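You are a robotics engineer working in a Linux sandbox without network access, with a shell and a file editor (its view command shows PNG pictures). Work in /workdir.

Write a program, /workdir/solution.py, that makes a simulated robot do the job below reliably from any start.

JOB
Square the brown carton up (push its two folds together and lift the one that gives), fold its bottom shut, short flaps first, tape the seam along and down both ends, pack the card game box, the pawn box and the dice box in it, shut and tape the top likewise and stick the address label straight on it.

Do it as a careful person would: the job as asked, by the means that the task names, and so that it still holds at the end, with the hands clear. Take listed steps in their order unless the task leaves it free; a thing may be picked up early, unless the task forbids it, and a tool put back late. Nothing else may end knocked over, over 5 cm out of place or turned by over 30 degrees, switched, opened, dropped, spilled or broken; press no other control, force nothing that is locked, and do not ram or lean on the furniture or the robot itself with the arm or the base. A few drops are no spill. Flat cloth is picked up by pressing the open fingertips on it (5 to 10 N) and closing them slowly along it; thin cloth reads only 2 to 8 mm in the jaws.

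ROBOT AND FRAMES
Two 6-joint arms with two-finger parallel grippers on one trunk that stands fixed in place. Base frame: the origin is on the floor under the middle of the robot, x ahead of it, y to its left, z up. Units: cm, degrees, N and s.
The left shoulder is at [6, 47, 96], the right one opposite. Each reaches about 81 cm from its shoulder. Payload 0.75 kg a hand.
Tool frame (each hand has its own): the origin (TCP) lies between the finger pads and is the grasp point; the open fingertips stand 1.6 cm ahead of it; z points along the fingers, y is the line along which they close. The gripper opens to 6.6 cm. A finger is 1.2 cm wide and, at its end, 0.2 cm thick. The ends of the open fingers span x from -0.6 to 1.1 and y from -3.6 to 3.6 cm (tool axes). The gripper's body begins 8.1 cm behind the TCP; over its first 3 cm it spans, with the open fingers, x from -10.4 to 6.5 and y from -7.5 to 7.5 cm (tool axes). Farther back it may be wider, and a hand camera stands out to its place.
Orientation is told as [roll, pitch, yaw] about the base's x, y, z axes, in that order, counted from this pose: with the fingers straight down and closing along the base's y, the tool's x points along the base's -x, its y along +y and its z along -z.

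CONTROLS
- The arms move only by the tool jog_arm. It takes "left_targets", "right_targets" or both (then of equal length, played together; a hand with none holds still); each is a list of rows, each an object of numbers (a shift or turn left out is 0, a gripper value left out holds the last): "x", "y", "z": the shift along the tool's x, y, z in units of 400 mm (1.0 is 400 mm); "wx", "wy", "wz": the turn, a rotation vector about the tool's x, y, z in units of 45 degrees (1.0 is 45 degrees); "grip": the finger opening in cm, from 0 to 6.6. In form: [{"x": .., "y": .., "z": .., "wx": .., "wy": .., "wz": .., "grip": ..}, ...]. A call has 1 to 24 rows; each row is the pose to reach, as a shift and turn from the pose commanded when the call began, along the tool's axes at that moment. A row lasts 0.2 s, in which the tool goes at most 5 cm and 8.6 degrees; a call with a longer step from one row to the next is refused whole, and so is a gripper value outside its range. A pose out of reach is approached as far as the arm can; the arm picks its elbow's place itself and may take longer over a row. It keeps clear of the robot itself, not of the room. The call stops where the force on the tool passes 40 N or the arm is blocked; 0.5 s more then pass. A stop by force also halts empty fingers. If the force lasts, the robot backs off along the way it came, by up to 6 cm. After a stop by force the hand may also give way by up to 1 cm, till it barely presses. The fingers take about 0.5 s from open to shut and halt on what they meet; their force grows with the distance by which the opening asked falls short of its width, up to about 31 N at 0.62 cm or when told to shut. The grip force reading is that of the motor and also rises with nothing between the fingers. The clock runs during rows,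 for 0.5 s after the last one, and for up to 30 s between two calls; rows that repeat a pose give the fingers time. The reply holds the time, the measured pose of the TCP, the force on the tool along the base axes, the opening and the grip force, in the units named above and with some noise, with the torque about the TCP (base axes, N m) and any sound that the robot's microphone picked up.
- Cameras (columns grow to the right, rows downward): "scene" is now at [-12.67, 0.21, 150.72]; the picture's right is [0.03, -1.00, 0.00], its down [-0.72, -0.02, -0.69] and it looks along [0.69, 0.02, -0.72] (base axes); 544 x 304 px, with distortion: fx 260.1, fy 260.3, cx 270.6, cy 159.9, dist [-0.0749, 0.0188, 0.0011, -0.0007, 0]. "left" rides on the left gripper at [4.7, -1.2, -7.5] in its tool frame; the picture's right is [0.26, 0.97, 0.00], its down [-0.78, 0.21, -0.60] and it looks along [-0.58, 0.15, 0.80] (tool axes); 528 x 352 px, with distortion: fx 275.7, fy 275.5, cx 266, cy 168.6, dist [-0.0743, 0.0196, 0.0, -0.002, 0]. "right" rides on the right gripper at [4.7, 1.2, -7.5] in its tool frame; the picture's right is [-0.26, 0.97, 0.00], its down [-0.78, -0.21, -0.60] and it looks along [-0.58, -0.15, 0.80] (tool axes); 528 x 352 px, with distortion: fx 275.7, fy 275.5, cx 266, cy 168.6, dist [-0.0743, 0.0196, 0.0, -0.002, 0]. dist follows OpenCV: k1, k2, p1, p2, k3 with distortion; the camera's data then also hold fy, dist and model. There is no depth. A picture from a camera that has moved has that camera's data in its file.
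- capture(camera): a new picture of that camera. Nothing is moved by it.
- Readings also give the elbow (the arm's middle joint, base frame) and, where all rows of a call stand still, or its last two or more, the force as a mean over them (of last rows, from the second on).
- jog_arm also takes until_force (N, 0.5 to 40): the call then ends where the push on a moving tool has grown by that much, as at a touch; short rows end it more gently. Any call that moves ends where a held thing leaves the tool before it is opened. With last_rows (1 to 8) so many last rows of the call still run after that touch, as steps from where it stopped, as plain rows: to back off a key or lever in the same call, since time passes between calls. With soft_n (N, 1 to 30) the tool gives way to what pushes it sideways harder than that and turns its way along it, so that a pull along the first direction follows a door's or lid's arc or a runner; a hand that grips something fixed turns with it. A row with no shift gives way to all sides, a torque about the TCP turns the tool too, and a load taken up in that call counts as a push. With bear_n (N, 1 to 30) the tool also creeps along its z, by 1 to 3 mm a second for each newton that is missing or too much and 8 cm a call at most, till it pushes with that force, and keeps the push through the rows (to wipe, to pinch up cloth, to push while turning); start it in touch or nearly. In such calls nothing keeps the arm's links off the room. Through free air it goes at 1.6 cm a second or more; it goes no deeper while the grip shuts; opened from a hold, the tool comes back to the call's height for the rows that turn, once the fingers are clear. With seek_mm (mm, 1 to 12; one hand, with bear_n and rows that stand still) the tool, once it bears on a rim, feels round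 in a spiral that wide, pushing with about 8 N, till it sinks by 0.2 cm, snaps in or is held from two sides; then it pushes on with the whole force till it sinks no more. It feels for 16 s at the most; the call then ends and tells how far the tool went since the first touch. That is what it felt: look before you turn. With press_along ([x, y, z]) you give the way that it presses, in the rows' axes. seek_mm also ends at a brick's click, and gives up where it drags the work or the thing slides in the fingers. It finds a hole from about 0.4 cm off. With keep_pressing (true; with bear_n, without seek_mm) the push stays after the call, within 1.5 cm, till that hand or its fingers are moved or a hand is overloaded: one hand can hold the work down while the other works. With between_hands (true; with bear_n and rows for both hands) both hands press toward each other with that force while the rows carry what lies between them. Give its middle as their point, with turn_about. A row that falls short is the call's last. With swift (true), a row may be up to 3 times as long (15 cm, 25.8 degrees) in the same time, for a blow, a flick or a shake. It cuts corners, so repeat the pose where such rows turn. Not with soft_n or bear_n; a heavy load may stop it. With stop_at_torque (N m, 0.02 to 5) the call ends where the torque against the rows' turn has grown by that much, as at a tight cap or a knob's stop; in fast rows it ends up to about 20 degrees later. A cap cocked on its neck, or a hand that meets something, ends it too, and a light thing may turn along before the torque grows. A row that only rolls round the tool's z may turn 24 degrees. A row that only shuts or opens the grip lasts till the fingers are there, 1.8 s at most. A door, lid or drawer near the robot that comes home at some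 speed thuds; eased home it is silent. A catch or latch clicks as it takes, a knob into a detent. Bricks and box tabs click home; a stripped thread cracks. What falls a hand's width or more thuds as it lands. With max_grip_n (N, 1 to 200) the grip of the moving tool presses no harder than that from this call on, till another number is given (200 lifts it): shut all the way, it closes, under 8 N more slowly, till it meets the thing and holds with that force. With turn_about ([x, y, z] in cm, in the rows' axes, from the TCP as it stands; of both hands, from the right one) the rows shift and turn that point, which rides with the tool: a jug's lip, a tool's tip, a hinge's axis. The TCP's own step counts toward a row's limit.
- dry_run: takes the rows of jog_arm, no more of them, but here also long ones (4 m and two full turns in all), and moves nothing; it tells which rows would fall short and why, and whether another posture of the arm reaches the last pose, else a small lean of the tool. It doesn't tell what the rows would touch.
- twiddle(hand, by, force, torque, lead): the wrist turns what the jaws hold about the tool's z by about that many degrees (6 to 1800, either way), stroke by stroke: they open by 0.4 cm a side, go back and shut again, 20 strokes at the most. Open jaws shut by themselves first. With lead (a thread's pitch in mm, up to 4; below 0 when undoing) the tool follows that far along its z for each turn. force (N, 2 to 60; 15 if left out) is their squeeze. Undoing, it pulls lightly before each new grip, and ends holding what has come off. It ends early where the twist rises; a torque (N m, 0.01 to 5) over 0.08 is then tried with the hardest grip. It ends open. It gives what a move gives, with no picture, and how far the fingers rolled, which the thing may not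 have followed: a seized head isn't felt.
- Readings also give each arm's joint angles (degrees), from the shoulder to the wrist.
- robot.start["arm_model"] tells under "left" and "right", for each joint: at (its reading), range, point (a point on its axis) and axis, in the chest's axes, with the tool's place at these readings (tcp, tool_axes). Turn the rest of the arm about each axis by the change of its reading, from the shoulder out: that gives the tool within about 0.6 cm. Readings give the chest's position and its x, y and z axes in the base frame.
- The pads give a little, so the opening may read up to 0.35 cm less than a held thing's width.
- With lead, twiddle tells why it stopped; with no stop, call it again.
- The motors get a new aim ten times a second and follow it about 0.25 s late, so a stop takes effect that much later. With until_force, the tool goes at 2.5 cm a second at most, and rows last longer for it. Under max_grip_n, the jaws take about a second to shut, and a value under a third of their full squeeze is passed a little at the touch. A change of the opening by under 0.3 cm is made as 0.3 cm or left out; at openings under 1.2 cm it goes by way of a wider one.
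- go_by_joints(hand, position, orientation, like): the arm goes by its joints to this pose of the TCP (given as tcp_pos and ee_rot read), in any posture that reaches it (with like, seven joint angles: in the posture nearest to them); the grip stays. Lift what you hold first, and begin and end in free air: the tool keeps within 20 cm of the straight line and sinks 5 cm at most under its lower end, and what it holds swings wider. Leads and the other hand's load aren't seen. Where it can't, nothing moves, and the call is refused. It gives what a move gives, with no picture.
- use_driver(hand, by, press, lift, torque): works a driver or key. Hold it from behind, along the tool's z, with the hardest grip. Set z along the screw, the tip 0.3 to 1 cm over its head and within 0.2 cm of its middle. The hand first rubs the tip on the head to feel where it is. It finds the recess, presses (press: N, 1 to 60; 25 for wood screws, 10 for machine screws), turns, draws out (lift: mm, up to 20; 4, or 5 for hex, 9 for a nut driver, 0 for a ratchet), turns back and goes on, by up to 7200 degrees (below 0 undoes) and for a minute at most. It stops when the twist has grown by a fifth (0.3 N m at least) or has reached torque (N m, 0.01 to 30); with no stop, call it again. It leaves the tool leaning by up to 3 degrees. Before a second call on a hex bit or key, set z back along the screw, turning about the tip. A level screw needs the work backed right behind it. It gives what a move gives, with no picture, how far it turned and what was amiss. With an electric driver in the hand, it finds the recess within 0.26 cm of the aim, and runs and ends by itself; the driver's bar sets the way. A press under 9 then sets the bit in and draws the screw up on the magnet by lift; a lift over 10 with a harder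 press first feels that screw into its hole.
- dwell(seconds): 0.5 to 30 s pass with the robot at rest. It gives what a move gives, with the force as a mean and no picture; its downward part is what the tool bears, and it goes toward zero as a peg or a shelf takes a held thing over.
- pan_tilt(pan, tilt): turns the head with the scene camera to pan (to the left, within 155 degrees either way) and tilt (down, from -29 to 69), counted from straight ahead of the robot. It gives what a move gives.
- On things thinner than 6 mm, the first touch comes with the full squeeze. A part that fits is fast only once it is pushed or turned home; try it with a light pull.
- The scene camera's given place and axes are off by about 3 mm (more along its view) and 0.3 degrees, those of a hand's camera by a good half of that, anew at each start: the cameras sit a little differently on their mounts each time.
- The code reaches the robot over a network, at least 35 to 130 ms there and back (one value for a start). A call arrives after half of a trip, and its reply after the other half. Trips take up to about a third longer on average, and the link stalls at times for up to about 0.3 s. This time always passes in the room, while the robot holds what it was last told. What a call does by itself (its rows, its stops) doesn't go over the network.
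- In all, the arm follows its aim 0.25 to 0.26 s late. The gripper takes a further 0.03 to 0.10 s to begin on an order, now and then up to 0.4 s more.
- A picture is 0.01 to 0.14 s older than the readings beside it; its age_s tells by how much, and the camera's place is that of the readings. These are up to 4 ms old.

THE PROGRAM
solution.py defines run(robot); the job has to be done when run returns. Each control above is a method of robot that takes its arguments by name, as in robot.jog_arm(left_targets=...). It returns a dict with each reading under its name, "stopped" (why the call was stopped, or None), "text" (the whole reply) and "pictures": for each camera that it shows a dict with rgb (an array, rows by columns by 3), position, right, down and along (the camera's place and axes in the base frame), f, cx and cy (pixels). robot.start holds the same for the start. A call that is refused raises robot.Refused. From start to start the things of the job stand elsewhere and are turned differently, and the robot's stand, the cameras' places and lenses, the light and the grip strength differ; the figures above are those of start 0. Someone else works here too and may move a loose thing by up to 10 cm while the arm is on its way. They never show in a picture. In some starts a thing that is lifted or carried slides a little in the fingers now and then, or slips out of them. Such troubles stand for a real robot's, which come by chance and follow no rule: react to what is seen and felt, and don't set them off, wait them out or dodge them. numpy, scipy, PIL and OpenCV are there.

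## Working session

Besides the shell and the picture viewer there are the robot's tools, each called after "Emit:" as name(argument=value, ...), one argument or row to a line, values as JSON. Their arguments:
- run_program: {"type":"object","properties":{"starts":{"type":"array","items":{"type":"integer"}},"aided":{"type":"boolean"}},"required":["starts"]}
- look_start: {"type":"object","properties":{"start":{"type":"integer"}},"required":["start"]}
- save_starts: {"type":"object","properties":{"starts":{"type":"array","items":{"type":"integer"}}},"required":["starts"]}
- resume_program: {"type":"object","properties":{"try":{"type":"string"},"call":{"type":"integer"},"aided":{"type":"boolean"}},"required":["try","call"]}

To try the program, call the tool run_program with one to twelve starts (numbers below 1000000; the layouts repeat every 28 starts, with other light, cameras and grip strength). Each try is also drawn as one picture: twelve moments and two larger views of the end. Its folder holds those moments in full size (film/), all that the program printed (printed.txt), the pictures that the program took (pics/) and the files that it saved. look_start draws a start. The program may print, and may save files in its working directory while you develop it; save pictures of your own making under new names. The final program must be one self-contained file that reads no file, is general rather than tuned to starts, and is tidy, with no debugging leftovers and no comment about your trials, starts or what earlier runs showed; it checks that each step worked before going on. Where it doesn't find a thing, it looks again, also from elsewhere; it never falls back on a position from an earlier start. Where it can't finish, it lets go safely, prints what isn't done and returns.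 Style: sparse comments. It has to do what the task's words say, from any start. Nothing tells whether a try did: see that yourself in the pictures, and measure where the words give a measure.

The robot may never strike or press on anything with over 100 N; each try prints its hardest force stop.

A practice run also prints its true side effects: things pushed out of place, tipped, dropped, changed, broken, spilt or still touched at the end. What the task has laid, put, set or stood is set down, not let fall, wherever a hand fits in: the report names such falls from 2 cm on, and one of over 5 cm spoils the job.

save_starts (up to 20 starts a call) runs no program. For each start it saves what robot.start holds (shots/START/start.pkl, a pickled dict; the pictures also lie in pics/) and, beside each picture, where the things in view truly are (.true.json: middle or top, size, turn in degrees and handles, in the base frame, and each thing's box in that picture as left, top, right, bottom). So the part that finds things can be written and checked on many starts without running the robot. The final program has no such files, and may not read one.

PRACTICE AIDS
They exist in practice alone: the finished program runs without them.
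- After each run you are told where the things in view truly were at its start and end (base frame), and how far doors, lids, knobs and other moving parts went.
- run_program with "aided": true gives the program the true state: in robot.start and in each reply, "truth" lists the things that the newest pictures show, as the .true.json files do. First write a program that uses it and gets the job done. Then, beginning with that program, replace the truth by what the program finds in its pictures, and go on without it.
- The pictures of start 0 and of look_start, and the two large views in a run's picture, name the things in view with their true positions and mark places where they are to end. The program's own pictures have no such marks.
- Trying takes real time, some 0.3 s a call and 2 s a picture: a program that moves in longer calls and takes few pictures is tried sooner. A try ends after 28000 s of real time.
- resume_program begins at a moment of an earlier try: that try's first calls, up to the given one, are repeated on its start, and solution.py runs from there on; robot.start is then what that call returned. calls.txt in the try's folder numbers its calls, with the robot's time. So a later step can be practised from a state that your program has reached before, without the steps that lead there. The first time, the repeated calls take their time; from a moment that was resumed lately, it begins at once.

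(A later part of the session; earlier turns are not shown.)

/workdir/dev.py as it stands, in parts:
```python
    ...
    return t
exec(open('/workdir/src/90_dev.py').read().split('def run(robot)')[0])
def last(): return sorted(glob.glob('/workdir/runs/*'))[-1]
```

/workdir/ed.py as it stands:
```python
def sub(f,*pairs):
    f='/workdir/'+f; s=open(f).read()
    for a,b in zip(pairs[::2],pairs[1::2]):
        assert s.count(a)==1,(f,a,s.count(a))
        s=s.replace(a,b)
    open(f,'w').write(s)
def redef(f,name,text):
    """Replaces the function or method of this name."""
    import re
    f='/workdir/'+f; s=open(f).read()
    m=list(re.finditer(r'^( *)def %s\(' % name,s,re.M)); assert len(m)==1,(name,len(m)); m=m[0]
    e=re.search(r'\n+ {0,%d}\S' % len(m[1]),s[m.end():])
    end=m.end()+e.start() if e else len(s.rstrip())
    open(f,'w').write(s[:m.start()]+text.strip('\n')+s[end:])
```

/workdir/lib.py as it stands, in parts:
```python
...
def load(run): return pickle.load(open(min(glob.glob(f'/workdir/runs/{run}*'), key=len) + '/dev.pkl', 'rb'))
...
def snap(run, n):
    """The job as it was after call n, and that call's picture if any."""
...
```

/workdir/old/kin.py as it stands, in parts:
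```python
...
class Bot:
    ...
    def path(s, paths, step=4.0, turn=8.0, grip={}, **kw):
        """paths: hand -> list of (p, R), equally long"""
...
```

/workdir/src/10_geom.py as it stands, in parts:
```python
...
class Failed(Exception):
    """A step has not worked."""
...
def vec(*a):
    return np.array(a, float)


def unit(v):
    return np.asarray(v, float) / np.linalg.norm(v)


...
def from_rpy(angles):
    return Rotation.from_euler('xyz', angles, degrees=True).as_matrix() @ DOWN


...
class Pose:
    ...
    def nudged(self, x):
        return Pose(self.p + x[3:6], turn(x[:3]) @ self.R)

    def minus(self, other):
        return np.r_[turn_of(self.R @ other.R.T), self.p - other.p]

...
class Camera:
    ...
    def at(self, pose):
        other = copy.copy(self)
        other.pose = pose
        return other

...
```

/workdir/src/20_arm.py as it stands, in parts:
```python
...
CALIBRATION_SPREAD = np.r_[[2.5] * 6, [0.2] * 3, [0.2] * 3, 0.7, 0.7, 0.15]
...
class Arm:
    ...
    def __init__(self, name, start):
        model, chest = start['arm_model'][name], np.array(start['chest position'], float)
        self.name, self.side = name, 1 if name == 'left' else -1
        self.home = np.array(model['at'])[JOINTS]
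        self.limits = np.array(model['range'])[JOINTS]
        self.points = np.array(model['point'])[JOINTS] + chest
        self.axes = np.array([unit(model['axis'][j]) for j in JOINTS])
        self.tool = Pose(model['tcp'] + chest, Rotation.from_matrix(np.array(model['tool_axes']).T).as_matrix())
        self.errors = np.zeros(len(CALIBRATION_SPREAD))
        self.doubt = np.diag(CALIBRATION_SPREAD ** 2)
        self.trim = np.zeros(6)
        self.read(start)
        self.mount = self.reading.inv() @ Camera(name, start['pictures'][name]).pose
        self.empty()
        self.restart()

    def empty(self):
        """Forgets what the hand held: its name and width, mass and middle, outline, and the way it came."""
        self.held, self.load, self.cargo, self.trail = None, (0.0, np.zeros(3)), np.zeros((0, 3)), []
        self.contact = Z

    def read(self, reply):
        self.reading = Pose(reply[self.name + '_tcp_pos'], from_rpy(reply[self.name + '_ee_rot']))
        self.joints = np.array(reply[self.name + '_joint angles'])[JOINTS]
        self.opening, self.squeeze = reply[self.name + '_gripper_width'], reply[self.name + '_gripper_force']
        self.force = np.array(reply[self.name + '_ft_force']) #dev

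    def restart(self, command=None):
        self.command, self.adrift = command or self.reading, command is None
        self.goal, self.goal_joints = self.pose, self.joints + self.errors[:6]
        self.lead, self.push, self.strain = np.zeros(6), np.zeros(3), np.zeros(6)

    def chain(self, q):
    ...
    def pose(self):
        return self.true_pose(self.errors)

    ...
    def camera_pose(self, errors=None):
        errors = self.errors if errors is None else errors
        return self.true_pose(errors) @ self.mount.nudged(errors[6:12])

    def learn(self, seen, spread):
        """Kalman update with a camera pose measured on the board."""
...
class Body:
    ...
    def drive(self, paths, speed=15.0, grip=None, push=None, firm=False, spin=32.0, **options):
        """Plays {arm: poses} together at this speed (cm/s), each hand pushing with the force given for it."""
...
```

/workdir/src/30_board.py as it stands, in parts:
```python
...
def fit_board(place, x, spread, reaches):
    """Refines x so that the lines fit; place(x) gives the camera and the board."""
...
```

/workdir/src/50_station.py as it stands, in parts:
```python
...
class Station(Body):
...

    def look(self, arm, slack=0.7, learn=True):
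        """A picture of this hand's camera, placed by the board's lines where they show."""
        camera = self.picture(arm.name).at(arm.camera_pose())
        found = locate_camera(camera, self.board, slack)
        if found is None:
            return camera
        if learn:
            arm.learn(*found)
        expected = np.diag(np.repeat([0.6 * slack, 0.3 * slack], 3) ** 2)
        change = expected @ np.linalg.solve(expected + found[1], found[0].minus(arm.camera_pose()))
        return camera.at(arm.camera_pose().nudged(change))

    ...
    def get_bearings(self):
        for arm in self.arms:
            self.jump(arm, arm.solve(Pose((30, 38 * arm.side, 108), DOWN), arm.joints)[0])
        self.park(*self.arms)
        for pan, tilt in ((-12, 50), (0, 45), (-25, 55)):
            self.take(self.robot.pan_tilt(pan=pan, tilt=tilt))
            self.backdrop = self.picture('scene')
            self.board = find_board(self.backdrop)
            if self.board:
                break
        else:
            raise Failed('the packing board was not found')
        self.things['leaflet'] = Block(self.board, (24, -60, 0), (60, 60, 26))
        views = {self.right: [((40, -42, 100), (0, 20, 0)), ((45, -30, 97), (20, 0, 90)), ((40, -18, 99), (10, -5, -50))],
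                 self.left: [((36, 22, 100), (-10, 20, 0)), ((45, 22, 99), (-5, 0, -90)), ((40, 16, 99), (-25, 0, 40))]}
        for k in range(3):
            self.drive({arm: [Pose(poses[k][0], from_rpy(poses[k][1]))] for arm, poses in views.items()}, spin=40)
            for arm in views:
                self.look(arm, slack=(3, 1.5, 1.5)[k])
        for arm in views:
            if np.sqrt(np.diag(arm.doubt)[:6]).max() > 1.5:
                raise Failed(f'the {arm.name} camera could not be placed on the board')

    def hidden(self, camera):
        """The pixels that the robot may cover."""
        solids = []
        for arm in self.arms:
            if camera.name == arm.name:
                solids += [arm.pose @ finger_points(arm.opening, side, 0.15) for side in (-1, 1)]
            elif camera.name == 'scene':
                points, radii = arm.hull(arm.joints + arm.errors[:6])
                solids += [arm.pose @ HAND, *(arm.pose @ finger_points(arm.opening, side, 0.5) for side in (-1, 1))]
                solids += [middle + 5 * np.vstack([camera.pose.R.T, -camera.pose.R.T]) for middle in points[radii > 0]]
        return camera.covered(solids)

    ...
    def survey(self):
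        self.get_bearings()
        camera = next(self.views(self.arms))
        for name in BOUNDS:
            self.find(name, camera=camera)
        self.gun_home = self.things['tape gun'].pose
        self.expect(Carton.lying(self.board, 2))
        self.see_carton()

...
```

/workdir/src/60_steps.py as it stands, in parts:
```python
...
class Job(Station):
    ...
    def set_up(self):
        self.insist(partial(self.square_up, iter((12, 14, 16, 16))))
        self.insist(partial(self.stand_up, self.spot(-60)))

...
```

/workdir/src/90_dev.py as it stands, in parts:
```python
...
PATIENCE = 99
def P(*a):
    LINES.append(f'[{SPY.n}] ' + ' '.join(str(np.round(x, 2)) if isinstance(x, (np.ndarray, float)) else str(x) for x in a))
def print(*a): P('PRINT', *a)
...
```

```bash
cd /workdir && cat > tmp/e.py <<'E'
import sys; sys.path.insert(0,'/workdir')
from ed import *
s=open('src/50_station.py').read()
a=s.index("        views = {self.right: [((40, -42, 100)"); b=s.index("    def hidden(self")
s=s[:a]+'''
    def calibrate(self):
        """Learns the arms' errors from three views of the board each, which have to agree."""
        views = {self.right: [((40, -30, 100), (0, 20, 0)), ((45, -18, 97), (20, 0, 90)), ((40, -6, 99), (10, -5, -50))],
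                 self.left: [((45, 34, 99), (-5, 0, -90)), ((36, 34, 100), (-10, 20, 0)), ((40, 28, 99), (-25, 0, 40))]}
        for order in itertools.permutations(range(3)):
            surprises = []
            for arm in views:
                arm.forget(arm.command)
            for k, slack in zip(order, (3, 1.5, 1.5)):
                self.drive({arm: [Pose(poses[k][0] + self.board.p * Y, from_rpy(poses[k][1]))]
                            for arm, poses in views.items()}, spin=40)
                for arm in views:
                    expected = arm.camera_pose()
                    surprises.append(np.linalg.norm(self.look(arm, slack).pose.minus(expected)[:3]))
            P('surprises', np.array(surprises), [round(np.diag(arm.doubt).max(), 2) for arm in views]) #dev
            if max(surprises[2:]) < 1.3 and max(np.diag(arm.doubt).max() for arm in views) < 1.5:
                return
        raise Failed('the hand cameras could not be placed on the board')

'''+s[b:]
open('src/50_station.py','w').write(s)
sub('src/50_station.py', "        self.get_bearings()\n", "        self.get_bearings()\n        self.calibrate()\n",
 "def look(self, arm, slack=0.7, learn=True):", "def look(self, arm, slack=0.7):",
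 "        if learn:\n            arm.learn(*found)\n", "        arm.learn(*found)\n")
sub('src/20_arm.py', """        self.errors = np.zeros(len(CALIBRATION_SPREAD))
        self.doubt = np.diag(CALIBRATION_SPREAD ** 2)
        self.trim""", "        self.trim", """        self.empty()
        self.restart()
""", """        self.empty()
        self.forget()

    def forget(self, command=None):
        self.errors, self.doubt = np.zeros(len(CALIBRATION_SPREAD)), np.diag(CALIBRATION_SPREAD ** 2)
        self.restart(command)
""")
E
python3 tmp/e.py; grep -n "learn=" src/*.py; cat dryall; cat exp/full.py; cat mk; cat final; cat src/45_tape.py
```

```text
#!/bin/bash
cd /workdir; export OMP_NUM_THREADS=1 OPENBLAS_NUM_THREADS=1
echo ${@:-$(seq 0 19)} | tr ' ' '\n' | xargs -P2 -I{} sh -c 'LAYOUT={} python3 dry.py > tmp/dry_{}.txt 2>&1'
for n in ${@:-$(seq 0 19)}; do echo "== $n $(grep -h "shift\|gun (\|steepest" tmp/dry$n/log.txt | cut -d" " -f2- | tr "\n" " ")"; grep -v "^left\|^right\|^ok\|gun tape\|gun hover\|gun press\|make_way\|^  \|^Trace\|^ time" tmp/dry_$n.txt | sed 's/ work / /; s/NEAR //' | cut -c1-110; grep -A99 Trace tmp/dry_$n.txt | grep -o "in [a-z_]*$" | tr '\n' ' '; done
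HELP = False; PATIENCE = 10
def experiment(j):
    for name, stage in j.stages().items(): stage()
    P('ALL DONE')
#!/bin/bash
# mk exp.py [run call]
cd /workdir; { cat src/[1-9]*.py; if [ -n "$2" ]; then echo "RESUME = ('$2', $3)"; else echo "RESUME = None"; fi; cat exp/common.py $1; } > solution.py; python3 -m py_compile solution.py
[ -n "$2" ] && [ -z "$NODRY" ] && python3 dry.py
true
#!/bin/bash
# builds the self-contained solution
cd /workdir; cat src/[1-8]*.py | grep -v '#dev$' > solution.py; python3 -m py_compile solution.py; wc -l solution.py; cp solution.py old/final_$(date +%d_%H%M).py


# The gun's frame: the origin in the roller, x from the handle to the roller, y toward the roll.
GUN_TILT, GUN_PIVOT = 45, vec(-19.3, 3.35, 0)
GUN_OUTLINE = np.array([(x, y, z) for x, y in ((1, -1), (0, 3), (-7, 10), (-14, 10), (-12, 0.5)) for z in (-2.9, 2.7)]
                       + [(-29.5, 3.35, 0)])
WALL_ROLL, TOP_ROLL = 12.6, 1.5


def gun_grip(tilt):
    """The tool in the gun's frame once the gun has swung by this angle in the fingers."""
    return tip((-18.7, 3.35, -1.7), turn(180 * Z) @ DOWN).turned(-tilt * Y, vec(-18.7, 0, -1.3))


GUN_GRIP = gun_grip(GUN_TILT + 2)


def tipped(gun, angle):
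    """The tool's pose when it has raised the lying gun about its nose by this angle."""
    return gun.turned(gun.R @ Y * angle, gun @ vec(1.0, -0.5, -2.9)) @ gun_grip(angle)


def gun_at(x, z, slope, y=0.0):
    """The gun in the frame on the carton's top, whose x runs along the seam away from the robot."""
    axes = np.column_stack([vec(cosd(slope), 0, -sind(slope)), vec(sind(slope), 0, cosd(slope)), -Y])
    return Pose((x, y, z), axes)


class Strip:
    """Lays tape with the held gun; the rip of the roll tells that it sticks."""

    def __init__(self, body, top):
        self.body, self.arm, self.top = body, body.right, top
        self.skew = self.slide = self.aside = self.lean = 0.0
        self.forces = {'far': 4.8, 'top': 4.8, 'near': 5.4}

    def held(self, skew):
        return GUN_GRIP.turned(-Z * skew, GUN_PIVOT).shifted(-X * self.slide)

    def roller(self, skew=None):
        return (self.top.inv() @ self.arm.pose @ self.held(self.skew if skew is None else skew).inv()).p

    def go(self, x, z, slope, push=np.zeros(3), speed=4):
        self.arm.contact = self.held(self.skew).inv().p
        pose = self.top @ gun_at(x, z, slope, self.aside + self.lean) @ self.held(self.skew)
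        self.body.move(self.arm, pose, speed=speed, push={self.arm: self.top.R @ push})
        TR(self, push) #dev

    @staticmethod
    def place(face, along):
        """Where the roller stands on this face, the gun's slope there, and the face's normal."""
        if face == 'top':
            return along, TOP_ROLL, 73 + 0.7 * along, Z
        return (WALL_ROLL, along, 95, X) if face == 'far' else (-WALL_ROLL, along, 24, -X)

    def hover(self, face, along, gap, speed=4):
        x, z, slope, normal = self.place(face, along)
        self.skew = self.lean = 0.0
        self.go(x + gap * normal[0], z + gap * normal[2], slope, speed=speed)

    def press(self, face, along, force):
        """Rolls there under this force, and learns from the touch how the gun has given way in the fingers."""
        x, z, slope, normal = self.place(face, along)
        self.go(x, z, slope, -force * normal)
        if face == 'far':
            self.skew = min(np.arange(-3, 16, 0.25), key=lambda skew: abs(self.roller(skew)[0] - x))
        else:
            self.slide = np.clip(self.slide + (self.roller() - (x, 0, z)) @ normal, -2, 2)
        self.lean = np.clip(self.lean + 0.6 * (self.aside - self.roller()[1]), -0.6, 0.6)

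    def land(self, face, along):
        self.hover(face, along, 0.6)
        self.body.settle(self.arm)
        self.press(face, along, 3)
        self.press(face, along, self.forces[face])

    def roll(self, face, behind, along):
        """Rolls on to this place and tells whether tape has come, if need be under more force."""
        if behind != along:
            if face == 'top':
                self.body.heard('rip')
            self.press(face, along, self.forces[face])
        if self.body.heard('rip'):
            return True
        for force in np.arange(self.forces[face] + 0.8, 6.5, 0.8):
            self.press(face, along, force)
            if self.body.heard('rip'):
                self.forces[face] = force
                return True
        return False

    def stick(self, face, behind, along):
        """Lays the tape up to this place; where none comes, the roller is off the seam and tries to either side."""
        middle, first = self.aside, behind == along
        for shift in (0, -0.9, 0.9, -1.9, 1.9):
            if shift:
                self.hover(face, along, 1.0)
                self.aside = middle + shift
                self.hover(face, behind, 1.0)
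                self.land(face, behind)
            if self.roll(face, behind, along):
                self.aside += 0.4 * first * np.sign(shift)
                return
        raise Failed('the tape has not stuck all along')

    def run(self, face, stations, halfway=None):
        self.body.heard('rip')
        self.land(face, stations[0])
        for k, along in enumerate(stations):
            self.stick(face, stations[max(k - 1, 0)], along)
            if k == 2 and halfway:
                halfway()
        P(face, f'f{self.forces[face]:.1f} sk{self.skew:.0f} sl{self.slide:.1f} y{self.aside:.1f}', *ROLL); ROLL.clear() #dev
        self.hover(face, stations[-1], 1.2)

    def leave(self):
        """Takes the gun from wherever it is to the carton's right."""
        gun = self.top.inv() @ self.arm.goal @ GUN_GRIP.inv()
        out = gun.shifted(X * np.sign(gun.p[0]) * 2 * (gun.p[2] < 1 and abs(gun.p[0]) > 11))
        up = out.shifted(Z * max(0, 4 - gun.p[2]))
        aside = gun_at(0.7 * gun.p[0], 6, 75, -22)
        self.body.move(self.arm, *(self.top @ pose @ GUN_GRIP for pose in (out, up, aside)), speed=12)
```

```bash
cd /workdir && python3 - <<'E'
import sys; sys.path.insert(0,'/workdir')
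from ed import *
sub('src/50_station.py', "(40, -30, 100)", "(40, -32, 100)", "(45, -18, 97)", "(45, -20, 97)", "(40, -6, 99)", "(40, -8, 99)", "(45, 34, 99)", "(45, 33, 99)", "(36, 34, 100)", "(36, 31, 100)", "(40, 28, 99)", "(40, 26, 99)")
E
cat dry.py; cat exp/common.py; cat src/35_sight.py
```

```text
# offline run of solution.py with a robot that follows exactly; catches reach errors
import sys, os, pickle, numpy as np
sys.path.insert(0, '/workdir'); import shape
g = {'__name__': 'sol'}
src = open('/workdir/solution.py').read()
exec(compile(src, 'solution.py', 'exec'), g)
import layouts
N = int(os.environ.get('LAYOUT', 0))
class Stub:
    class Refused(Exception): pass
    def __init__(s): s.start = pickle.load(open(f'/workdir/shots/{N}/start.pkl', 'rb')) if not g['RESUME'] else {}; s.t = 0; s.lo = {}; s.hi = {}; s.near = {}; s.exact = {}
    def __getattr__(s, name):
        def call(**kw):
            job = g['SPY'].job; r = dict(stopped=None, text='', clock=s.t, heard='rip' if name == 'jog_arm' else '')
            tr = {}
            for a in (job.left, job.right):
                tr[a] = [(a.joints, a.opening)]
                q = a.joints; p = a.reading; w = a.opening
                rows = kw.get(a.name + '_targets')
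                if rows:
                    last = g['Pose']()
                    for row in rows:
                        l = g['Pose'](40 * np.array([row[k] for k in 'xyz']), g['turn'](45 * np.array([row['w' + k] for k in 'xyz'])))
                        d = l.minus(last); last = l; w = row.get('grip', w) or 2.17
                        if np.linalg.norm(d[:3]) > 8.6 or np.linalg.norm(d[3:]) > 5: print('ROW TOO LONG', g['SPY'].n, d.round(1))
                        p = a.command @ l; q2 = a.solve(p.shifted(a.errors[12:]), q)[0]
                        if abs(q2 - q).max() > 24: print('FAST JOINT', g['SPY'].n, a.name, (q2 - q).round(), q.round())
                        q = q2; tr[a].append((q, w))
                        s.lo[a.name] = np.minimum(s.lo.get(a.name, q), q); s.hi[a.name] = np.maximum(s.hi.get(a.name, q), q)
                if kw.get('hand') == a.name: q = np.delete(kw['like'], 2); p = a.chain(q)[0]
                if rows and s.exact.get(a) is not None: q = s.exact[a] - a.errors[:6]; p = a.chain(q)[0]
                r.update({a.name + '_tcp_pos': p.p, a.name + '_ee_rot': g['to_rpy'](p.R), a.name + '_joint angles': np.insert(q, 2, 0), a.name + '_ft_force': [0, 0, 0], a.name + '_torque': [0, 0, 0], a.name + '_gripper_width': w, a.name + '_gripper_force': 4})
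            s.exact = {}
            where = [f.name for f in __import__('traceback').extract_stack()[3:-2]]
            n = max(map(len, tr.values())); worst = {}
            for k in sorted(set(range(1, n, 3)) | {n - 1} - {0}):
                cl = {a: shape.cloud(a, t[min(k, len(t) - 1)][0] + a.errors[:6], t[min(k, len(t) - 1)][1]) for a, t in tr.items()}
                found = {'arms': shape.gap(*cl.values())}
                for a, c in cl.items():
                    found[a.name + ' table'] = min((round(float((v[:, 2] - np.where(v[:, 0] < 21, 83.3, 75.9)).min()), 1) + 1.5 * (p == 'finger'), p) for p, v in c.items())
                    for key, ob in job.things.items():
                        if key not in ('table', 'stand') and not (key == 'carton' and set(where) & {'pack', 'crease', 'flip', 'swivel', 'run', 'square_up', 'stand_up', 'fold_short_flaps', 'fold_long_flaps'}): found[a.name + ' ' + key] = min((round(float(ob.distance(v).min()), 1), p) for p, v in c.items() if p != 'finger')
                for key, f in found.items(): worst[key] = min(worst.get(key, f), f)
            for key, f in worst.items():
                if f[0] < (2.5 if key == 'arms' else 1.2) and f[0] < s.near.get((key, *f[1:]), 99) - 0.5: s.near[(key, *f[1:])] = f[0]; print('NEAR', g['SPY'].n + 1, key, *f, *where[-5:-2])
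            s.t += 0.6 + 0.2 * max(len(kw.get(k + '_targets', [])) for k in ('left', 'right')) + kw.get('seconds', 0)
            if name == 'capture': r['pictures'] = {kw['camera']: pickle.load(open('/workdir/shots/0/start.pkl', 'rb'))['pictures'][kw['camera']]}
            return r
        return call
os.makedirs(f'/workdir/tmp/dry{N}', exist_ok=True); os.chdir(f'/workdir/tmp/dry{N}')
r = Stub()
if not g['RESUME']:
    th = layouts.ALL[N]; b = th['packing board']
    def find_board(c): g['SPY'].truth.update(th); return g['flat_pose'](*b['centre'][:2], b['yaw'] + 90)
    g['find_board'] = find_board; g['locate_camera'] = lambda c, b, s: (c.pose, np.eye(6) * 1e-4)
g['Station'].locate = lambda j, c, name, near=None: None if name == 'label' and j.left.held else near if near else j.things[name].pose if name in j.things else (lambda p: g['flat_pose'](*p.p[:2], g['wrap'](p.yaw, 180), 75.9 + g['BOUNDS'][name][0]))(g['true_pose'](j, name))
g['Station'].locate_carton = lambda j, c, like, sides=(): (0, like if like.angle > 5 else g['true_carton'](j, g['Carton'].lying(j.board, 2), th))
g['Station'].shows_inside = (lambda f: lambda j, n: (f(j, n), True)[1])(g['Station'].shows_inside); g['PATIENCE'] = 0; g['Station'].seen = (0,)
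def seize(j, arm, name, least, most, force=200): j.grip(arm, max(0.01, (least + most) / 2)); arm.held = (name, least)
g['Body'].seize = seize
g['TP'] = lambda *a: None; g['TS'] = lambda j, c, *a: c
plain = g['short_steps']; MARG = {}; STEPS = set(vars(g['Job'])) - {'hold', 'put'} | {'make_way', 'shows_inside', 'lookout', 'leave'}
def short_steps(plans):
    where = [f.name for f in __import__('traceback').extract_stack() if f.name in STEPS][-1:]
    for a, st in plans.items():
        for s_ in st:
            m = np.minimum(s_[3] - a.bounds[0], a.bounds[1] - s_[3]); m[2] = 99; e = MARG.setdefault((*where, a.name), [0, (99, 0), 99]); e[:] = max(e[0], a.stretch(s_[0])), min(e[1], (m.min(), m.argmin())), min(e[2], abs(s_[3][4]))
    out = plain(plans); r.exact = {a: st[:24][-1][3] for a, st in out.items()}; return out
g['short_steps'] = short_steps
g['STIFFNESS'] *= 1e3
g['run'](r)
log = open('log.txt').read()
print(log if len(sys.argv) > 1 else log[log.index('Traceback'):] if 'Traceback' in log else 'ok', 'time', round(r.t))
pickle.dump(MARG, open('marg.pkl', 'wb'))
for k in r.lo: print(k, r.lo[k].round(), r.hi[k].round())
def watch(arm, eye, target, up=-1):
    z = unit(np.asarray(target, float) - eye); cam = Pose(eye, aim(z, -up * Z))
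    return cam @ arm.eye.inv()
def LT(j, cam='left'):
    j.picture(cam); t = SPY.fresh.get('address label')
    if t: P('  L', t['centre'], t.get('yaw'), t.get('tilt'), t.get('size'), 'in tool', j.left.pose.inv() @ (t['centre'] + true_offset(j)), [k for k in SPY.fresh if 'label' in k])


def likeness(camera, colour, grey):
    """For each pixel, from -1 to 1, whether it has this colour; grey is the mat's colour in this camera."""
    red, green, blue = np.moveaxis(np.log((cv2.GaussianBlur(camera.image, (0, 0), 0.5) + 10) / (grey + 10)), -1, 0)
    warm, yellow = red - green, green - blue
    lead = {'green': lambda: np.minimum(-warm - 0.14, yellow),
            'blue': lambda: np.minimum(blue - red - 0.2, -2 * yellow - 0.08),
            'red': lambda: np.minimum(warm - 0.27, warm - 1.3 * yellow - 0.15),
            'brown': lambda: np.min([yellow + warm / 2 - 0.25, 2 * warm + 0.1, 1.3 * yellow + 0.35 - warm], 0),
            'white': lambda: np.minimum(green - 0.25, 0.75 - 3 * np.hypot(warm, yellow)) / 2}[colour]()
    # Deep shade and the glare on glossy things tell little.
    least, most = -1, np.clip(2 * red + 1.4, 0.5, 1) if colour == 'red' else 1
    if colour == 'brown':
        least = -np.clip(camera.image.max(-1) / 15 - 0.8, 0.05, 1)
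    elif colour != 'white':
        glare = np.clip(np.min([red, green, blue], 0) / 0.3 - 0.4, 0, 1)
        lead, least = lead + 0.05 * glare, 0.9 * glare - 1
    return np.clip(lead / 0.12, least, most).astype(np.float32)


def parallelogram(corner, a, b):
    return np.array([corner, corner + a, corner + a + b, corner + b])


def box_faces(low, high):
    sides = np.diag(vec(*high) - low)
    return np.array([parallelogram(low + far * sides[k], sides[k - 1], sides[k - 2]) for k in range(3) for far in (0, 1)])


def in_view(eye, points, faces):
    """Which of the points no face hides."""
    a, b = faces[:, 1] - faces[:, 0], faces[:, 3] - faces[:, 0]
    frames = np.linalg.inv(np.stack([a, b, np.cross(a, b)], 1))
    start, rays = (eye - faces[:, :1]) @ frames, (points - eye) @ frames
    part = -start[..., 2] / (rays[..., 2] + 1e-9)
    hits = np.abs(start[..., :2] + part[..., None] * rays[..., :2] - 0.5).max(-1) < 0.495
    return ~(hits & (part > 0) & ((1 - part) * np.linalg.norm(points - eye, axis=1) > 0.7)).any(0)


def climb(score, x, steps):
    """The values near x with the best score."""
    options = dict(initial_simplex=np.vstack([x, x + np.diag(steps)]), xatol=0.1, fatol=1.0, maxfev=45 * len(x))
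    return minimize(lambda x: -score(x), x, method='Nelder-Mead', options=options).x


def search(score, guesses, steps, keep=4):
    best = max((climb(score, vec(*x), steps) for x in sorted(guesses, key=score)[-keep:]), key=score)
    return climb(score, climb(score, best, steps / 2), -steps / 5)


class Sight:
    """Judges how well a shape of one colour agrees with a picture.

    A shape is a set of four-sided faces and, for each of their edges, how plainly it should show."""
    FINE = 3

    def __init__(self, camera, evidence, hidden):
        self.camera = camera
        self.coarse = evidence * ~hidden
        self.evidence = cv2.resize(self.coarse, None, fx=self.FINE, fy=self.FINE)
        self.tones = cv2.GaussianBlur(np.log(camera.image + 25), (0, 0), 0.5)
        self.tones[hidden] = np.nan

    def cover(self, faces, margin=0):
        """The shape's silhouette and the evidence round it."""
        uv, size = (self.camera.project(faces) + 0.5) * self.FINE - 0.5, np.array(self.evidence.shape[::-1])
        low = np.clip(uv.min((0, 1)).astype(int) - margin, 0, size - 1)
        high = np.clip(uv.max((0, 1)).astype(int) + margin + 2, low + 1, size)
        mask = np.zeros((high - low)[::-1], np.uint8)
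        for face in np.round((uv - low) * 16).astype(np.int32):
            cv2.fillConvexPoly(mask, face, 1, shift=4)
        return mask, self.evidence[low[1]:high[1], low[0]:high[0]]

    def edges(self, faces, weights):
        """Length in pixels and strength, from 0 to 1, of the pieces of edge that are in view."""
        starts, runs = faces[weights > 0], (np.roll(faces, -1, 1) - faces)[weights > 0]
        points = (starts[:, None] + runs[:, None] * np.linspace(0.07, 0.93, 8)[:, None]).reshape(-1, 3)
        uv = self.camera.project(points)
        along = np.repeat(uv[7::8] - uv[::8], 8, 0) / 7
        length = np.linalg.norm(along, axis=1) + 1e-6
        normal = 0.8 * along[:, ::-1] * (1, -1) / length[:, None]
        step = np.linalg.norm(np.subtract(*self.camera.pixels([uv + normal, uv - normal], self.tones)), axis=1)
        shown = in_view(self.camera.pose.p, points, faces) & ~np.isnan(step)
        return (length * np.repeat(weights[weights > 0], 8))[shown], step[shown] / (step[shown] + 0.3)

    def score(self, faces, weights):
        mask, evidence = self.cover(faces)
        length, strength = self.edges(faces, weights)
        return cv2.mean(evidence, mask)[0] * cv2.countNonZero(mask) / self.FINE ** 2 + 2.5 * length @ (strength - 0.15)

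    def quality(self, faces):
        """How much more of the colour there is inside the shape than just outside, less for what doesn't show."""
        centimetre = self.FINE * self.camera.f[0] / np.linalg.norm(faces.mean((0, 1)) - self.camera.pose.p)
        mask, evidence = self.cover(faces, int(1.5 * centimetre))
        away = cv2.distanceTransform(1 - mask, cv2.DIST_L2, 3) / centimetre
        plain, ring = np.abs(evidence) > 0.52, (away > 0.5) & (away < 1.4)
        inside, outside = evidence[plain & (mask > 0)] > 0, evidence[(evidence != 0) & ring] > 0.52
        if not len(inside) or not len(outside):
            return 0.0
        shown = (evidence[mask > 0] != 0).mean() * np.isfinite(self.camera.sample(faces)).mean()
        return inside.mean() - outside.mean() - (1 - shown) ** 2

    def patches(self, board, z, size, count=4):
        """Where, on this level over the board, the colour is most like a patch of this size."""
        points = ground(self.camera, board, np.add(MAT, 12), 0.5, z)[1]
        colour = np.nan_to_num(self.camera.sample(points, self.coarse)).clip(0)
        response = cv2.GaussianBlur(colour, (0, 0), 0.7 * size) - cv2.GaussianBlur(colour, (0, 0), 1.4 * size)
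        tops = (response == cv2.dilate(response, np.ones((11, 11)))) & (response > 0.08)
        return points[tops][np.argsort(-response[tops])[:count]]
```

```bash
cd /workdir && python3 - <<'E'
import sys; sys.path.insert(0,'/workdir')
from ed import *
sub('src/50_station.py', "            if max(surprises[2:]) < 1.3", "            if FORCE and FORCE.pop(): P('  tip', *[a.chain(vec(50, 20, 80, 0, 80, 30) + a.errors[:6])[0].p + a.errors[12:] for a in views]); continue #dev\n            if max(surprises[2:]) < 1.3")
sub('src/90_dev.py', "HELP = False\n", "HELP = False\nFORCE = []\n")
E
cat > exp/cal.py <<'E'
HELP = False; PATIENCE = 3; FORCE = [1] * 5
def experiment(j):
    j.survey(); j.set_up(); P('ALL DONE')
E
./mk exp/cal.py; ./dryall 2 9 18 | cut -c1-150
```

```text
== 2 shift 17.06 lean (0, 0) 
== 9 shift 6 lean (0, 15) 
== 18 shift 6 lean (0, 25) 
```

Emit:
run_program(
  starts=[102,117,58,92],
  aided=true,
)

```text
start 102: the program ran to its end; ended at 175 s after 100 calls; force stops 0; side effects: none; picture: runs/096_start102/film.png
truly, at the start (base frame, cm): card game box middle [42.5, 4.5, 77.0], turned -122.0 degrees; brown carton inside top [45.3, -15.1, 84.2], turned -98.0 degrees; pawn box middle [53.1, 19.2, 77.4], turned 13.0 degrees; dice box middle [40.4, 19.2, 76.9], turned -101.0 degrees; address label middle [64.5, 9.9, 83.4], turned -98.0 degrees; brown carton left bottom flap middle [41.5, -11.5, 76.7], turned to 0.0 degrees (shut 90.0, open 0.0); brown carton front bottom flap middle [40.7, -14.4, 76.1], turned to 0.0 degrees (shut 90.0, open 0.0); brown carton back bottom flap middle [38.4, -30.2, 77.0], turned to 0.0 degrees (shut 90.0, open 0.0); brown carton left wall middle [50.1, -12.7, 76.7], turned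 to 2.0 degrees (shut 90.0, open 0.0); brown carton back wall middle [47.4, -31.5, 77.0], turned to 178.0 degrees (shut 90.0, open 0.0); packing board middle [50.5, -23.9, 75.4], turned -98.0 degrees; brown carton left top flap middle [58.8, -14.0, 76.7], turned to 0.0 degrees (shut 90.0, open 0.0); brown carton front top flap middle [58.7, -17.0, 76.1], turned to 0.0 degrees (shut 90.0, open 0.0); label feeder middle [67.1, 9.6, 79.6], turned -98.0 degrees; brown carton back top flap middle [56.4, -32.8, 77.0], turned to 0.0 degrees (shut 90.0, open 0.0)
truly, at the end (base frame, cm): brown carton middle [49.2, -13.2, 89.0], turned 120.0 degrees; card game box middle [42.5, 4.5, 77.0], turned -122.0 degrees; brown carton inside top [42.1, -17.2, 93.5], turned 120.0 degrees; pawn box middle [53.1, 19.2, 77.4], turned 13.0 degrees; dice box middle [40.4, 19.2, 76.9], turned -101.0 degrees; address label middle [64.5, 9.9, 83.4], turned -98.0 degrees; brown carton back bottom flap middle [34.4, -20.2, 98.2], turned to -0.1 degrees (shut 90.0, open 0.0); brown carton left bottom flap middle [47.3, -26.3, 97.8], turned to 1.0 degrees (shut 90.0, open 0.0); blue tape gun middle [45.4, -55.1, 78.8], turned 2.0 degrees; brown carton back wall middle [34.4, -20.2, 89.0], turned to 94.4 degrees (shut 90.0, open 0.0); brown carton left wall middle [47.3, -26.4, 89.0], turned to 85.6 degrees (shut 90.0, open 0.0); brown carton back top flap middle [34.4, -20.2, 79.9], turned to -0.4 degrees (shut 90.0, open 0.0); brown carton left top flap middle [47.3, -26.4, 80.3], turned to 0.0 degrees (shut 90.0, open 0.0)
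truly, parts that move: brown carton left bottom flap turns from 90 (shut) to 0 (open) degrees: 0 at the start, 0 to 1 on the way, 1 at the end; brown carton front bottom flap turns from 90 (shut) to 0 (open) degrees: 0 at the start, 0 to 0.7 on the way, 0.7 at the end; brown carton back bottom flap turns from 90 (shut) to 0 (open) degrees: 0 at the start, -2.3 to 0.8 on the way, -0.1 at the end; brown carton left wall turns from 90 (shut) to 0 (open) degrees: 2 at the start, 2 to 135 on the way, 85.6 at the end; brown carton back wall turns from 90 (shut) to 0 (open) degrees: 178 at the start, 45 to 178 on the way, 94.4 at the end; brown carton left top flap turns from 90 (shut) to 0 (open) degrees: 0 at the start, 0 to 0 on the way, 0 at the end; brown carton front top flap turns from 90 (shut) to 0 (open) degrees: 0 at the start, 0 to 0 on the way, 0 at the end; brown carton back top flap turns from 90 (shut) to 0 (open) degrees: 0 at the start, -0.4 to 0 on the way, -0.4 at the end

start 117: the program ran to its end; ended at 176 s after 100 calls; force stops 0; side effects: none; picture: runs/096_start117/film.png
truly, at the start (base frame, cm): brown carton middle [48.7, -11.5, 76.1], turned -91.0 degrees; card game box middle [31.7, 11.2, 77.0], turned -156.0 degrees; brown carton inside top [44.3, -11.5, 84.2], turned -91.0 degrees; pawn box middle [42.0, 9.6, 77.4], turned 151.0 degrees; dice box middle [29.0, 20.7, 76.9], turned -86.0 degrees; address label middle [52.6, 13.1, 83.4], turned -88.0 degrees; brown carton left bottom flap middle [40.0, -8.4, 76.7], turned to 0.0 degrees (shut 90.0, open 0.0); brown carton front bottom flap middle [39.6, -11.4, 76.1], turned to 0.0 degrees (shut 90.0, open 0.0); brown carton back bottom flap middle [39.4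, -27.4, 77.0], turned to 0.0 degrees (shut 90.0, open 0.0); brown carton left wall middle [48.8, -8.5, 76.7], turned to 2.0 degrees (shut 90.0, open 0.0); packing board middle [44.8, -22.7, 75.4], turned -88.0 degrees; label feeder middle [55.2, 13.2, 79.6], turned -88.0 degrees; brown carton back wall middle [48.5, -27.5, 77.0], turned to 178.0 degrees (shut 90.0, open 0.0); brown carton left top flap middle [57.5, -8.6, 76.7], turned to 0.0 degrees (shut 90.0, open 0.0); brown carton front top flap middle [57.9, -11.7, 76.1], turned to 0.0 degrees (shut 90.0, open 0.0)
truly, at the end (base frame, cm): brown carton middle [49.8, -10.3, 89.0], turned 120.0 degrees; card game box middle [31.7, 11.2, 77.0], turned -156.0 degrees; brown carton inside top [42.7, -14.4, 93.5], turned 120.0 degrees; pawn box middle [42.0, 9.6, 77.4], turned 151.0 degrees; dice box middle [29.0, 20.7, 76.9], turned -86.0 degrees; address label middle [52.6, 13.1, 83.4], turned -88.0 degrees; brown carton back bottom flap middle [35.5, -18.2, 98.2], turned to 0.2 degrees (shut 90.0, open 0.0); blue tape gun middle [45.2, -54.3, 78.8], turned 12.0 degrees; brown carton left bottom flap middle [48.0, -23.8, 97.8], turned to 3.8 degrees (shut 90.0, open 0.0); brown carton back wall middle [35.5, -18.3, 89.0], turned to 90.9 degrees (shut 90.0, open 0.0); brown carton left wall middle [48.2, -24.0, 89.0], turned to 89.1 degrees (shut 90.0, open 0.0)
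truly, parts that move: brown carton left bottom flap turns from 90 (shut) to 0 (open) degrees: 0 at the start, 0 to 18 on the way, 3.8 at the end; brown carton front bottom flap turns from 90 (shut) to 0 (open) degrees: 0 at the start, 0 to 1.1 on the way, 1.1 at the end; brown carton back bottom flap turns from 90 (shut) to 0 (open) degrees: 0 at the start, -2.7 to 0.9 on the way, 0.2 at the end; brown carton left wall turns from 90 (shut) to 0 (open) degrees: 2 at the start, 2 to 135 on the way, 89.1 at the end; brown carton back wall turns from 90 (shut) to 0 (open) degrees: 178 at the start, 45 to 178 on the way, 90.9 at the end; brown carton left top flap turns from 90 (shut) to 0 (open) degrees: 0 at the start, 0 to 0 on the way, -0 at the end; brown carton front top flap turns from 90 (shut) to 0 (open) degrees: 0 at the start, 0 to 0.4 on the way, 0.4 at the end; brown carton back top flap turns from 90 (shut) to 0 (open) degrees: 0 at the start, -0.3 to 0.1 on the way, -0.3 at the end

start 58: the program ran to its end; ended at 179 s after 99 calls; force stops 0; side effects: none; picture: runs/096_start58/film.png
truly, at the start (base frame, cm): brown carton middle [48.9, 2.4, 76.1], turned -75.0 degrees; card game box middle [34.2, 16.6, 77.0], turned -72.0 degrees; brown carton inside top [44.6, 1.2, 84.2], turned -75.0 degrees; pawn box middle [45.4, 19.5, 77.4], turned -72.0 degrees; dice box middle [30.3, 25.0, 76.9], turned 99.0 degrees; address label middle [52.4, 31.8, 83.4], turned -75.0 degrees; brown carton front bottom flap middle [40.1, 0.0, 76.1], turned to 0.0 degrees (shut 90.0, open 0.0); brown carton left bottom flap middle [39.7, 3.0, 76.7], turned to 0.0 degrees (shut 90.0, open 0.0); brown carton back bottom flap middle [44.2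, -15.4, 77.0], turned to 0.0 degrees (shut 90.0, open 0.0); brown carton left wall middle [48.1, 5.3, 76.7], turned to 2.0 degrees (shut 90.0, open 0.0); label feeder middle [55.0, 32.4, 79.6], turned -75.0 degrees; brown carton back wall middle [53.0, -13.1, 77.0], turned to 178.0 degrees (shut 90.0, open 0.0); packing board middle [52.9, -4.9, 75.4], turned -75.0 degrees; brown carton left top flap middle [56.6, 7.5, 76.7], turned to 0.0 degrees (shut 90.0, open 0.0); brown carton front top flap middle [57.7, 4.7, 76.1], turned to 0.0 degrees (shut 90.0, open 0.0); brown carton back top flap middle [61.8, -10.7, 77.0], turned to 0.0 degrees (shut 90.0, open 0.0)
truly, at the end (base frame, cm): brown carton middle [51.9, -9.7, 89.0], turned 120.0 degrees; card game box middle [34.2, 16.6, 77.0], turned -72.0 degrees; brown carton inside top [44.8, -13.8, 93.5], turned 120.0 degrees; pawn box middle [45.3, 20.1, 77.4], turned -75.0 degrees; dice box middle [30.3, 25.0, 76.9], turned 99.0 degrees; address label middle [52.4, 31.8, 83.4], turned -75.0 degrees; brown carton back bottom flap middle [37.6, -17.7, 98.2], turned to 0.2 degrees (shut 90.0, open 0.0); brown carton left bottom flap middle [50.4, -23.4, 97.8], turned to 0.0 degrees (shut 90.0, open 0.0); brown carton back wall middle [37.6, -17.7, 89.0], turned to 91.0 degrees (shut 90.0, open 0.0); brown carton left wall middle [50.4, -23.4, 89.0], turned to 89.0 degrees (shut 90.0, open 0.0)
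truly, parts that move: brown carton front bottom flap turns from 90 (shut) to 0 (open) degrees: 0 at the start, 0 to 1.3 on the way, 1.3 at the end; brown carton left bottom flap turns from 90 (shut) to 0 (open) degrees: 0 at the start, 0 to 0 on the way, 0 at the end; brown carton back bottom flap turns from 90 (shut) to 0 (open) degrees: 0 at the start, -2.2 to 2.4 on the way, 0.2 at the end; brown carton left wall turns from 90 (shut) to 0 (open) degrees: 2 at the start, 2 to 135 on the way, 89 at the end; brown carton back wall turns from 90 (shut) to 0 (open) degrees: 178 at the start, 45 to 178 on the way, 91 at the end; brown carton left top flap turns from 90 (shut) to 0 (open) degrees: 0 at the start, 0 to 0 on the way, -0 at the end; brown carton front top flap turns from 90 (shut) to 0 (open) degrees: 0 at the start, 0 to 0.9 on the way, 0.9 at the end; brown carton back top flap turns from 90 (shut) to 0 (open) degrees: 0 at the start, -0.9 to 0 on the way, -0.9 at the end

start 92: the program ran to its end; ended at 176 s after 99 calls; force stops 0; side effects: none; picture: runs/096_start92/film.png
truly, at the start (base frame, cm): card game box middle [39.5, 8.6, 77.0], turned 160.0 degrees; brown carton inside top [42.7, -9.7, 84.2], turned -94.0 degrees; pawn box middle [45.2, 25.8, 77.4], turned 166.0 degrees; dice box middle [33.2, 22.2, 76.9], turned -98.0 degrees; address label middle [59.9, 16.7, 83.4], turned -94.0 degrees; brown carton left bottom flap middle [38.6, -6.4, 76.7], turned to 0.0 degrees (shut 90.0, open 0.0); brown carton front bottom flap middle [38.0, -9.4, 76.1], turned to 0.0 degrees (shut 90.0, open 0.0); brown carton back bottom flap middle [37.0, -25.4, 77.0], turned to 0.0 degrees (shut 90.0, open 0.0); brown carton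 left wall middle [47.3, -7.0, 76.7], turned to 2.0 degrees (shut 90.0, open 0.0); brown carton back wall middle [46.1, -26.0, 77.0], turned to 178.0 degrees (shut 90.0, open 0.0); packing board middle [48.6, -18.1, 75.4], turned -94.0 degrees; label feeder middle [62.5, 16.5, 79.6], turned -94.0 degrees; brown carton left top flap middle [56.0, -7.6, 76.7], turned to 0.0 degrees (shut 90.0, open 0.0); brown carton front top flap middle [56.2, -10.6, 76.1], turned to 0.0 degrees (shut 90.0, open 0.0); brown carton back top flap middle [55.2, -26.6, 77.0], turned to 0.0 degrees (shut 90.0, open 0.0)
truly, at the end (base frame, cm): brown carton middle [49.0, -11.8, 89.0], turned 120.0 degrees; card game box middle [39.5, 8.6, 77.0], turned 160.0 degrees; brown carton inside top [42.0, -15.9, 93.5], turned 120.0 degrees; pawn box middle [45.2, 25.8, 77.4], turned 166.0 degrees; dice box middle [33.2, 22.2, 76.9], turned -98.0 degrees; address label middle [59.9, 16.7, 83.4], turned -94.0 degrees; brown carton back bottom flap middle [33.7, -17.3, 98.2], turned to 0.3 degrees (shut 90.0, open 0.0); brown carton left bottom flap middle [46.9, -24.3, 97.8], turned to 0.0 degrees (shut 90.0, open 0.0); blue tape gun middle [45.9, -49.6, 78.8], turned 6.0 degrees; brown carton back wall middle [33.7, -17.3, 89.0], turned to 100.4 degrees (shut 90.0, open 0.0); brown carton left wall middle [46.9, -24.3, 89.0], turned to 79.6 degrees (shut 90.0, open 0.0)
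truly, parts that move: brown carton left bottom flap turns from 90 (shut) to 0 (open) degrees: 0 at the start, 0 to 0 on the way, 0 at the end; brown carton front bottom flap turns from 90 (shut) to 0 (open) degrees: 0 at the start, 0 to 1 on the way, 1 at the end; brown carton back bottom flap turns from 90 (shut) to 0 (open) degrees: 0 at the start, -2.3 to 1.5 on the way, 0.3 at the end; brown carton left wall turns from 90 (shut) to 0 (open) degrees: 2 at the start, 2 to 135 on the way, 79.6 at the end; brown carton back wall turns from 90 (shut) to 0 (open) degrees: 178 at the start, 45 to 178 on the way, 100.4 at the end; brown carton left top flap turns from 90 (shut) to 0 (open) degrees: 0 at the start, 0 to 0 on the way, 0 at the end; brown carton front top flap turns from 90 (shut) to 0 (open) degrees: 0 at the start, 0 to 0.6 on the way, 0.6 at the end; brown carton back top flap turns from 90 (shut) to 0 (open) degrees: 0 at the start, -0.5 to 0 on the way, -0.5 at the end
```

```bash
cd /workdir && for r in runs/096*; do echo $r; grep -h "surpr\|  tip\|PRINT\|DONE\|Fail\|STOP" $r/log.txt | tr -s ' ' | cut -c1-120; done
```

```text
runs/096_start102
[15] surprises [3.26 3.29 0.37 0.42 0.12 0.26] [np.float64(0.3), np.float64(0.59)]
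[15] tip [ 36.15 -12.36 97.06] [36.12 12.45 97.2 ]
[24] surprises [3.22 3.35 0.55 0.52 0.23 0.27] [np.float64(0.31), np.float64(0.59)]
[24] tip [ 36.16 -12.36 97.07] [36.11 12.42 97.21]
[33] surprises [3.5 3.32 0.37 0.28 0.11 0.27] [np.float64(0.27), np.float64(0.52)]
[33] tip [ 36.1 -12.34 96.98] [36.09 12.43 97.16]
[42] surprises [3.53 3.33 0.59 0.43 0.23 0.07] [np.float64(0.27), np.float64(0.52)]
[42] tip [ 36.14 -12.33 97. ] [36.12 12.44 97.2 ]
[51] surprises [1.82 1.73 0.57 0.51 0.13 0.33] [np.float64(0.3), np.float64(0.65)]
[51] tip [ 36.16 -12.39 97.04] [36.06 12.42 97.14]
[60] surprises [1.94 1.86 0.67 0.31 0.27 0.2 ] [np.float64(0.3), np.float64(0.67)]
[100] ALL DONE
runs/096_start117
[15] surprises [2.25 1.73 0.29 0.26 0.01 0.1 ] [np.float64(0.3), np.float64(0.58)]
[15] tip [ 35.56 -12.05 97.01] [35.31 12.25 97. ]
[24] surprises [2.2 1.6 0.42 0.33 0.06 0.35] [np.float64(0.3), np.float64(0.58)]
[24] tip [ 35.61 -12.05 97. ] [35.33 12.18 97.05]
[33] surprises [2.23 1.97 0.28 0.3 0.14 0.04] [np.float64(0.28), np.float64(0.52)]
[33] tip [ 35.52 -12.07 97.01] [35.31 12.2 97. ]
[42] surprises [2.23 1.96 0.3 0.38 0.11 0.42] [np.float64(0.28), np.float64(0.53)]
[42] tip [ 35.61 -12.06 97.03] [35.31 12.16 97.08]
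[51] surprises [1.85 2.27 0.38 0.29 0.19 0.27] [np.float64(0.29), np.float64(0.57)]
[51] tip [ 35.57 -12.06 97.03] [35.3 12.22 97.04]
[60] surprises [1.81 2.17 0.46 0.27 0.17 0.34] [np.float64(0.29), np.float64(0.57)]
[100] ALL DONE
runs/096_start58
[15] surprises [7.66 3.06 0.28 0.49 0.32 0.26] [np.float64(0.41), np.float64(0.52)]
[15] tip [ 36.09 -11.87 97.04] [36.13 12.88 97.02]
[24] surprises [7.65 3.23 0.94 0.23 0.16 0.18] [np.float64(0.44), np.float64(0.53)]
[24] tip [ 36.1 -11.86 97.02] [36.19 12.86 97.05]
[33] surprises [7.31 3.22 0.27 0.62 0.34 0.25] [np.float64(0.38), np.float64(0.57)]
[33] tip [ 36.12 -11.85 97.02] [36.16 12.86 96.96]
[42] surprises [7.29 3.17 0.65 0.15 0.33 0.17] [np.float64(0.39), np.float64(0.57)]
[42] tip [ 36.08 -11.9 97.01] [36.14 12.85 97.04]
[51] surprises [0. 2.54 0. 0.44 0. 0.22] [np.float64(6.25), np.float64(0.67)]
[51] tip [ 35.19 -12.23 96.97] [36.18 12.85 97.02]
[60] surprises [9.09 2.41 0.73 0.71 0.36 0.25] [np.float64(0.37), np.float64(0.68)]
[99] ALL DONE
runs/096_start92
[15] surprises [2.03 1.54 0.26 0.82 0.17 0.24] [np.float64(0.34), np.float64(0.68)]
[15] tip [ 36.53 -11.57 97.04] [36.52 13.03 97.09]
[24] surprises [1.98 1.32 0.51 0.43 0.28 0.35] [np.float64(0.35), np.float64(0.66)]
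[24] tip [ 36.5 -11.58 97.02] [36.53 13. 97.15]
[33] surprises [2.15 1.28 0.14 0.77 0.18 0.44] [np.float64(0.29), np.float64(0.62)]
[33] tip [ 36.61 -11.57 97.03] [36.48 13.01 97.1 ]
[42] surprises [2.19 1.11 0.4 1.09 0.12 0.4 ] [np.float64(0.29), np.float64(0.63)]
[42] tip [ 36.58 -11.56 97.02] [36.47 12.95 97.11]
[51] surprises [2.23 0.92 0.3 0.3 0.13 0.59] [np.float64(0.36), np.float64(0.75)]
[51] tip [ 36.57 -11.59 96.99] [36.49 13.06 97.07]
[60] surprises [2.33 0.9 0.45 1.1 0.1 0.45] [np.float64(0.35), np.float64(0.79)]
[99] ALL DONE
```

```bash
cd /workdir && cat > tmp/s4.py <<'E'
import sys; sys.path.insert(0,'/workdir')
from lib import *
import glob, os, time
rng=np.random.default_rng(int(sys.argv[1]))
def loc(camera, board, starts):
    slack=3; spread = np.repeat([slack, 0.25 * slack + 0.2], 3)
    return [fit_board(lambda x: (camera.at(camera.pose.nudged(x)), board), np.r_[x,0,0,0], spread, (16, 9, 5, 3)) for x in starts]
A=[np.zeros(3)]+[2.3*(np.array(s)*2-1) for s in np.ndindex(2,2,2)]
B=[5.0*(np.array(s)-1) for s in np.ndindex(3,3,3) if s!=(1,1,1)]
res=[]
for run in sys.argv[2:]:
    d=load(run)
    for n in (8,9,11,12):
        j,cam=snap(run,n); arm=getattr(j,cam.name); e=getattr(snap(run,15)[0],cam.name).errors
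        true=arm.camera_pose(e)
        for size in (5,8,10):
            w=unit(rng.normal(size=3))*size; c=cam.at(true.nudged(np.r_[w,rng.normal(size=3)*(0.7,0.7,0.3)]))
            t=time.time(); fa=loc(c,j.board,A); fb=loc(c,j.board,B); t=time.time()-t
            out=[]
            for fits in (fa,fa[:1]+fb,fa+fb):
                x,count,J=max(fits,key=lambda fit: fit[1]-20*np.linalg.norm(fit[0][3:]))
                out.append(np.linalg.norm(c.pose.nudged(x).minus(true)[:3]))
            res.append((size,*out,t))
res=np.array(res)
for s in (5,8,10): print(s,(res[res[:,0]==s,1:4]<1).mean(0),res[:,4].mean())
E
export OMP_NUM_THREADS=1 OPENBLAS_NUM_THREADS=1; (python3 tmp/s4.py 1 096_start102 096_start117 095_start103 095_start100 & python3 tmp/s4.py 2 096_start58 096_start92 095_start114 093_start94; wait)
```

```text
5 [0.5 0.5 0.5] 3.2538283367951712
8 [0.44 0.5  0.5 ] 3.2538283367951712
10 [0.25 0.5  0.5 ] 3.2538283367951712
5 [0.5 0.5 0.5] 3.3083108415206275
8 [0.5 0.5 0.5] 3.3083108415206275
10 [0.25 0.5  0.5 ] 3.3083108415206275
```

```bash
cd /workdir && sed -i "s/snap(run,15)\[0\]/snap(run.replace('095_start102','096_start102'),14)[0]/" tmp/s4.py; export OMP_NUM_THREADS=1 OPENBLAS_NUM_THREADS=1; (python3 tmp/s4.py 1 096_start102 096_start117 095_start102 | sed 's/^/a /' & python3 tmp/s4.py 2 096_start58 096_start92 095_start117; wait)
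```

```text
a 5 [1. 1. 1.] 3.071545739968618
a 8 [0.83 0.92 0.92] 3.071545739968618
a 10 [0.58 0.83 0.83] 3.071545739968618
5 [1. 1. 1.] 3.155878590212928
8 [0.83 1.   1.  ] 3.155878590212928
10 [0.58 1.   1.  ] 3.155878590212928
```

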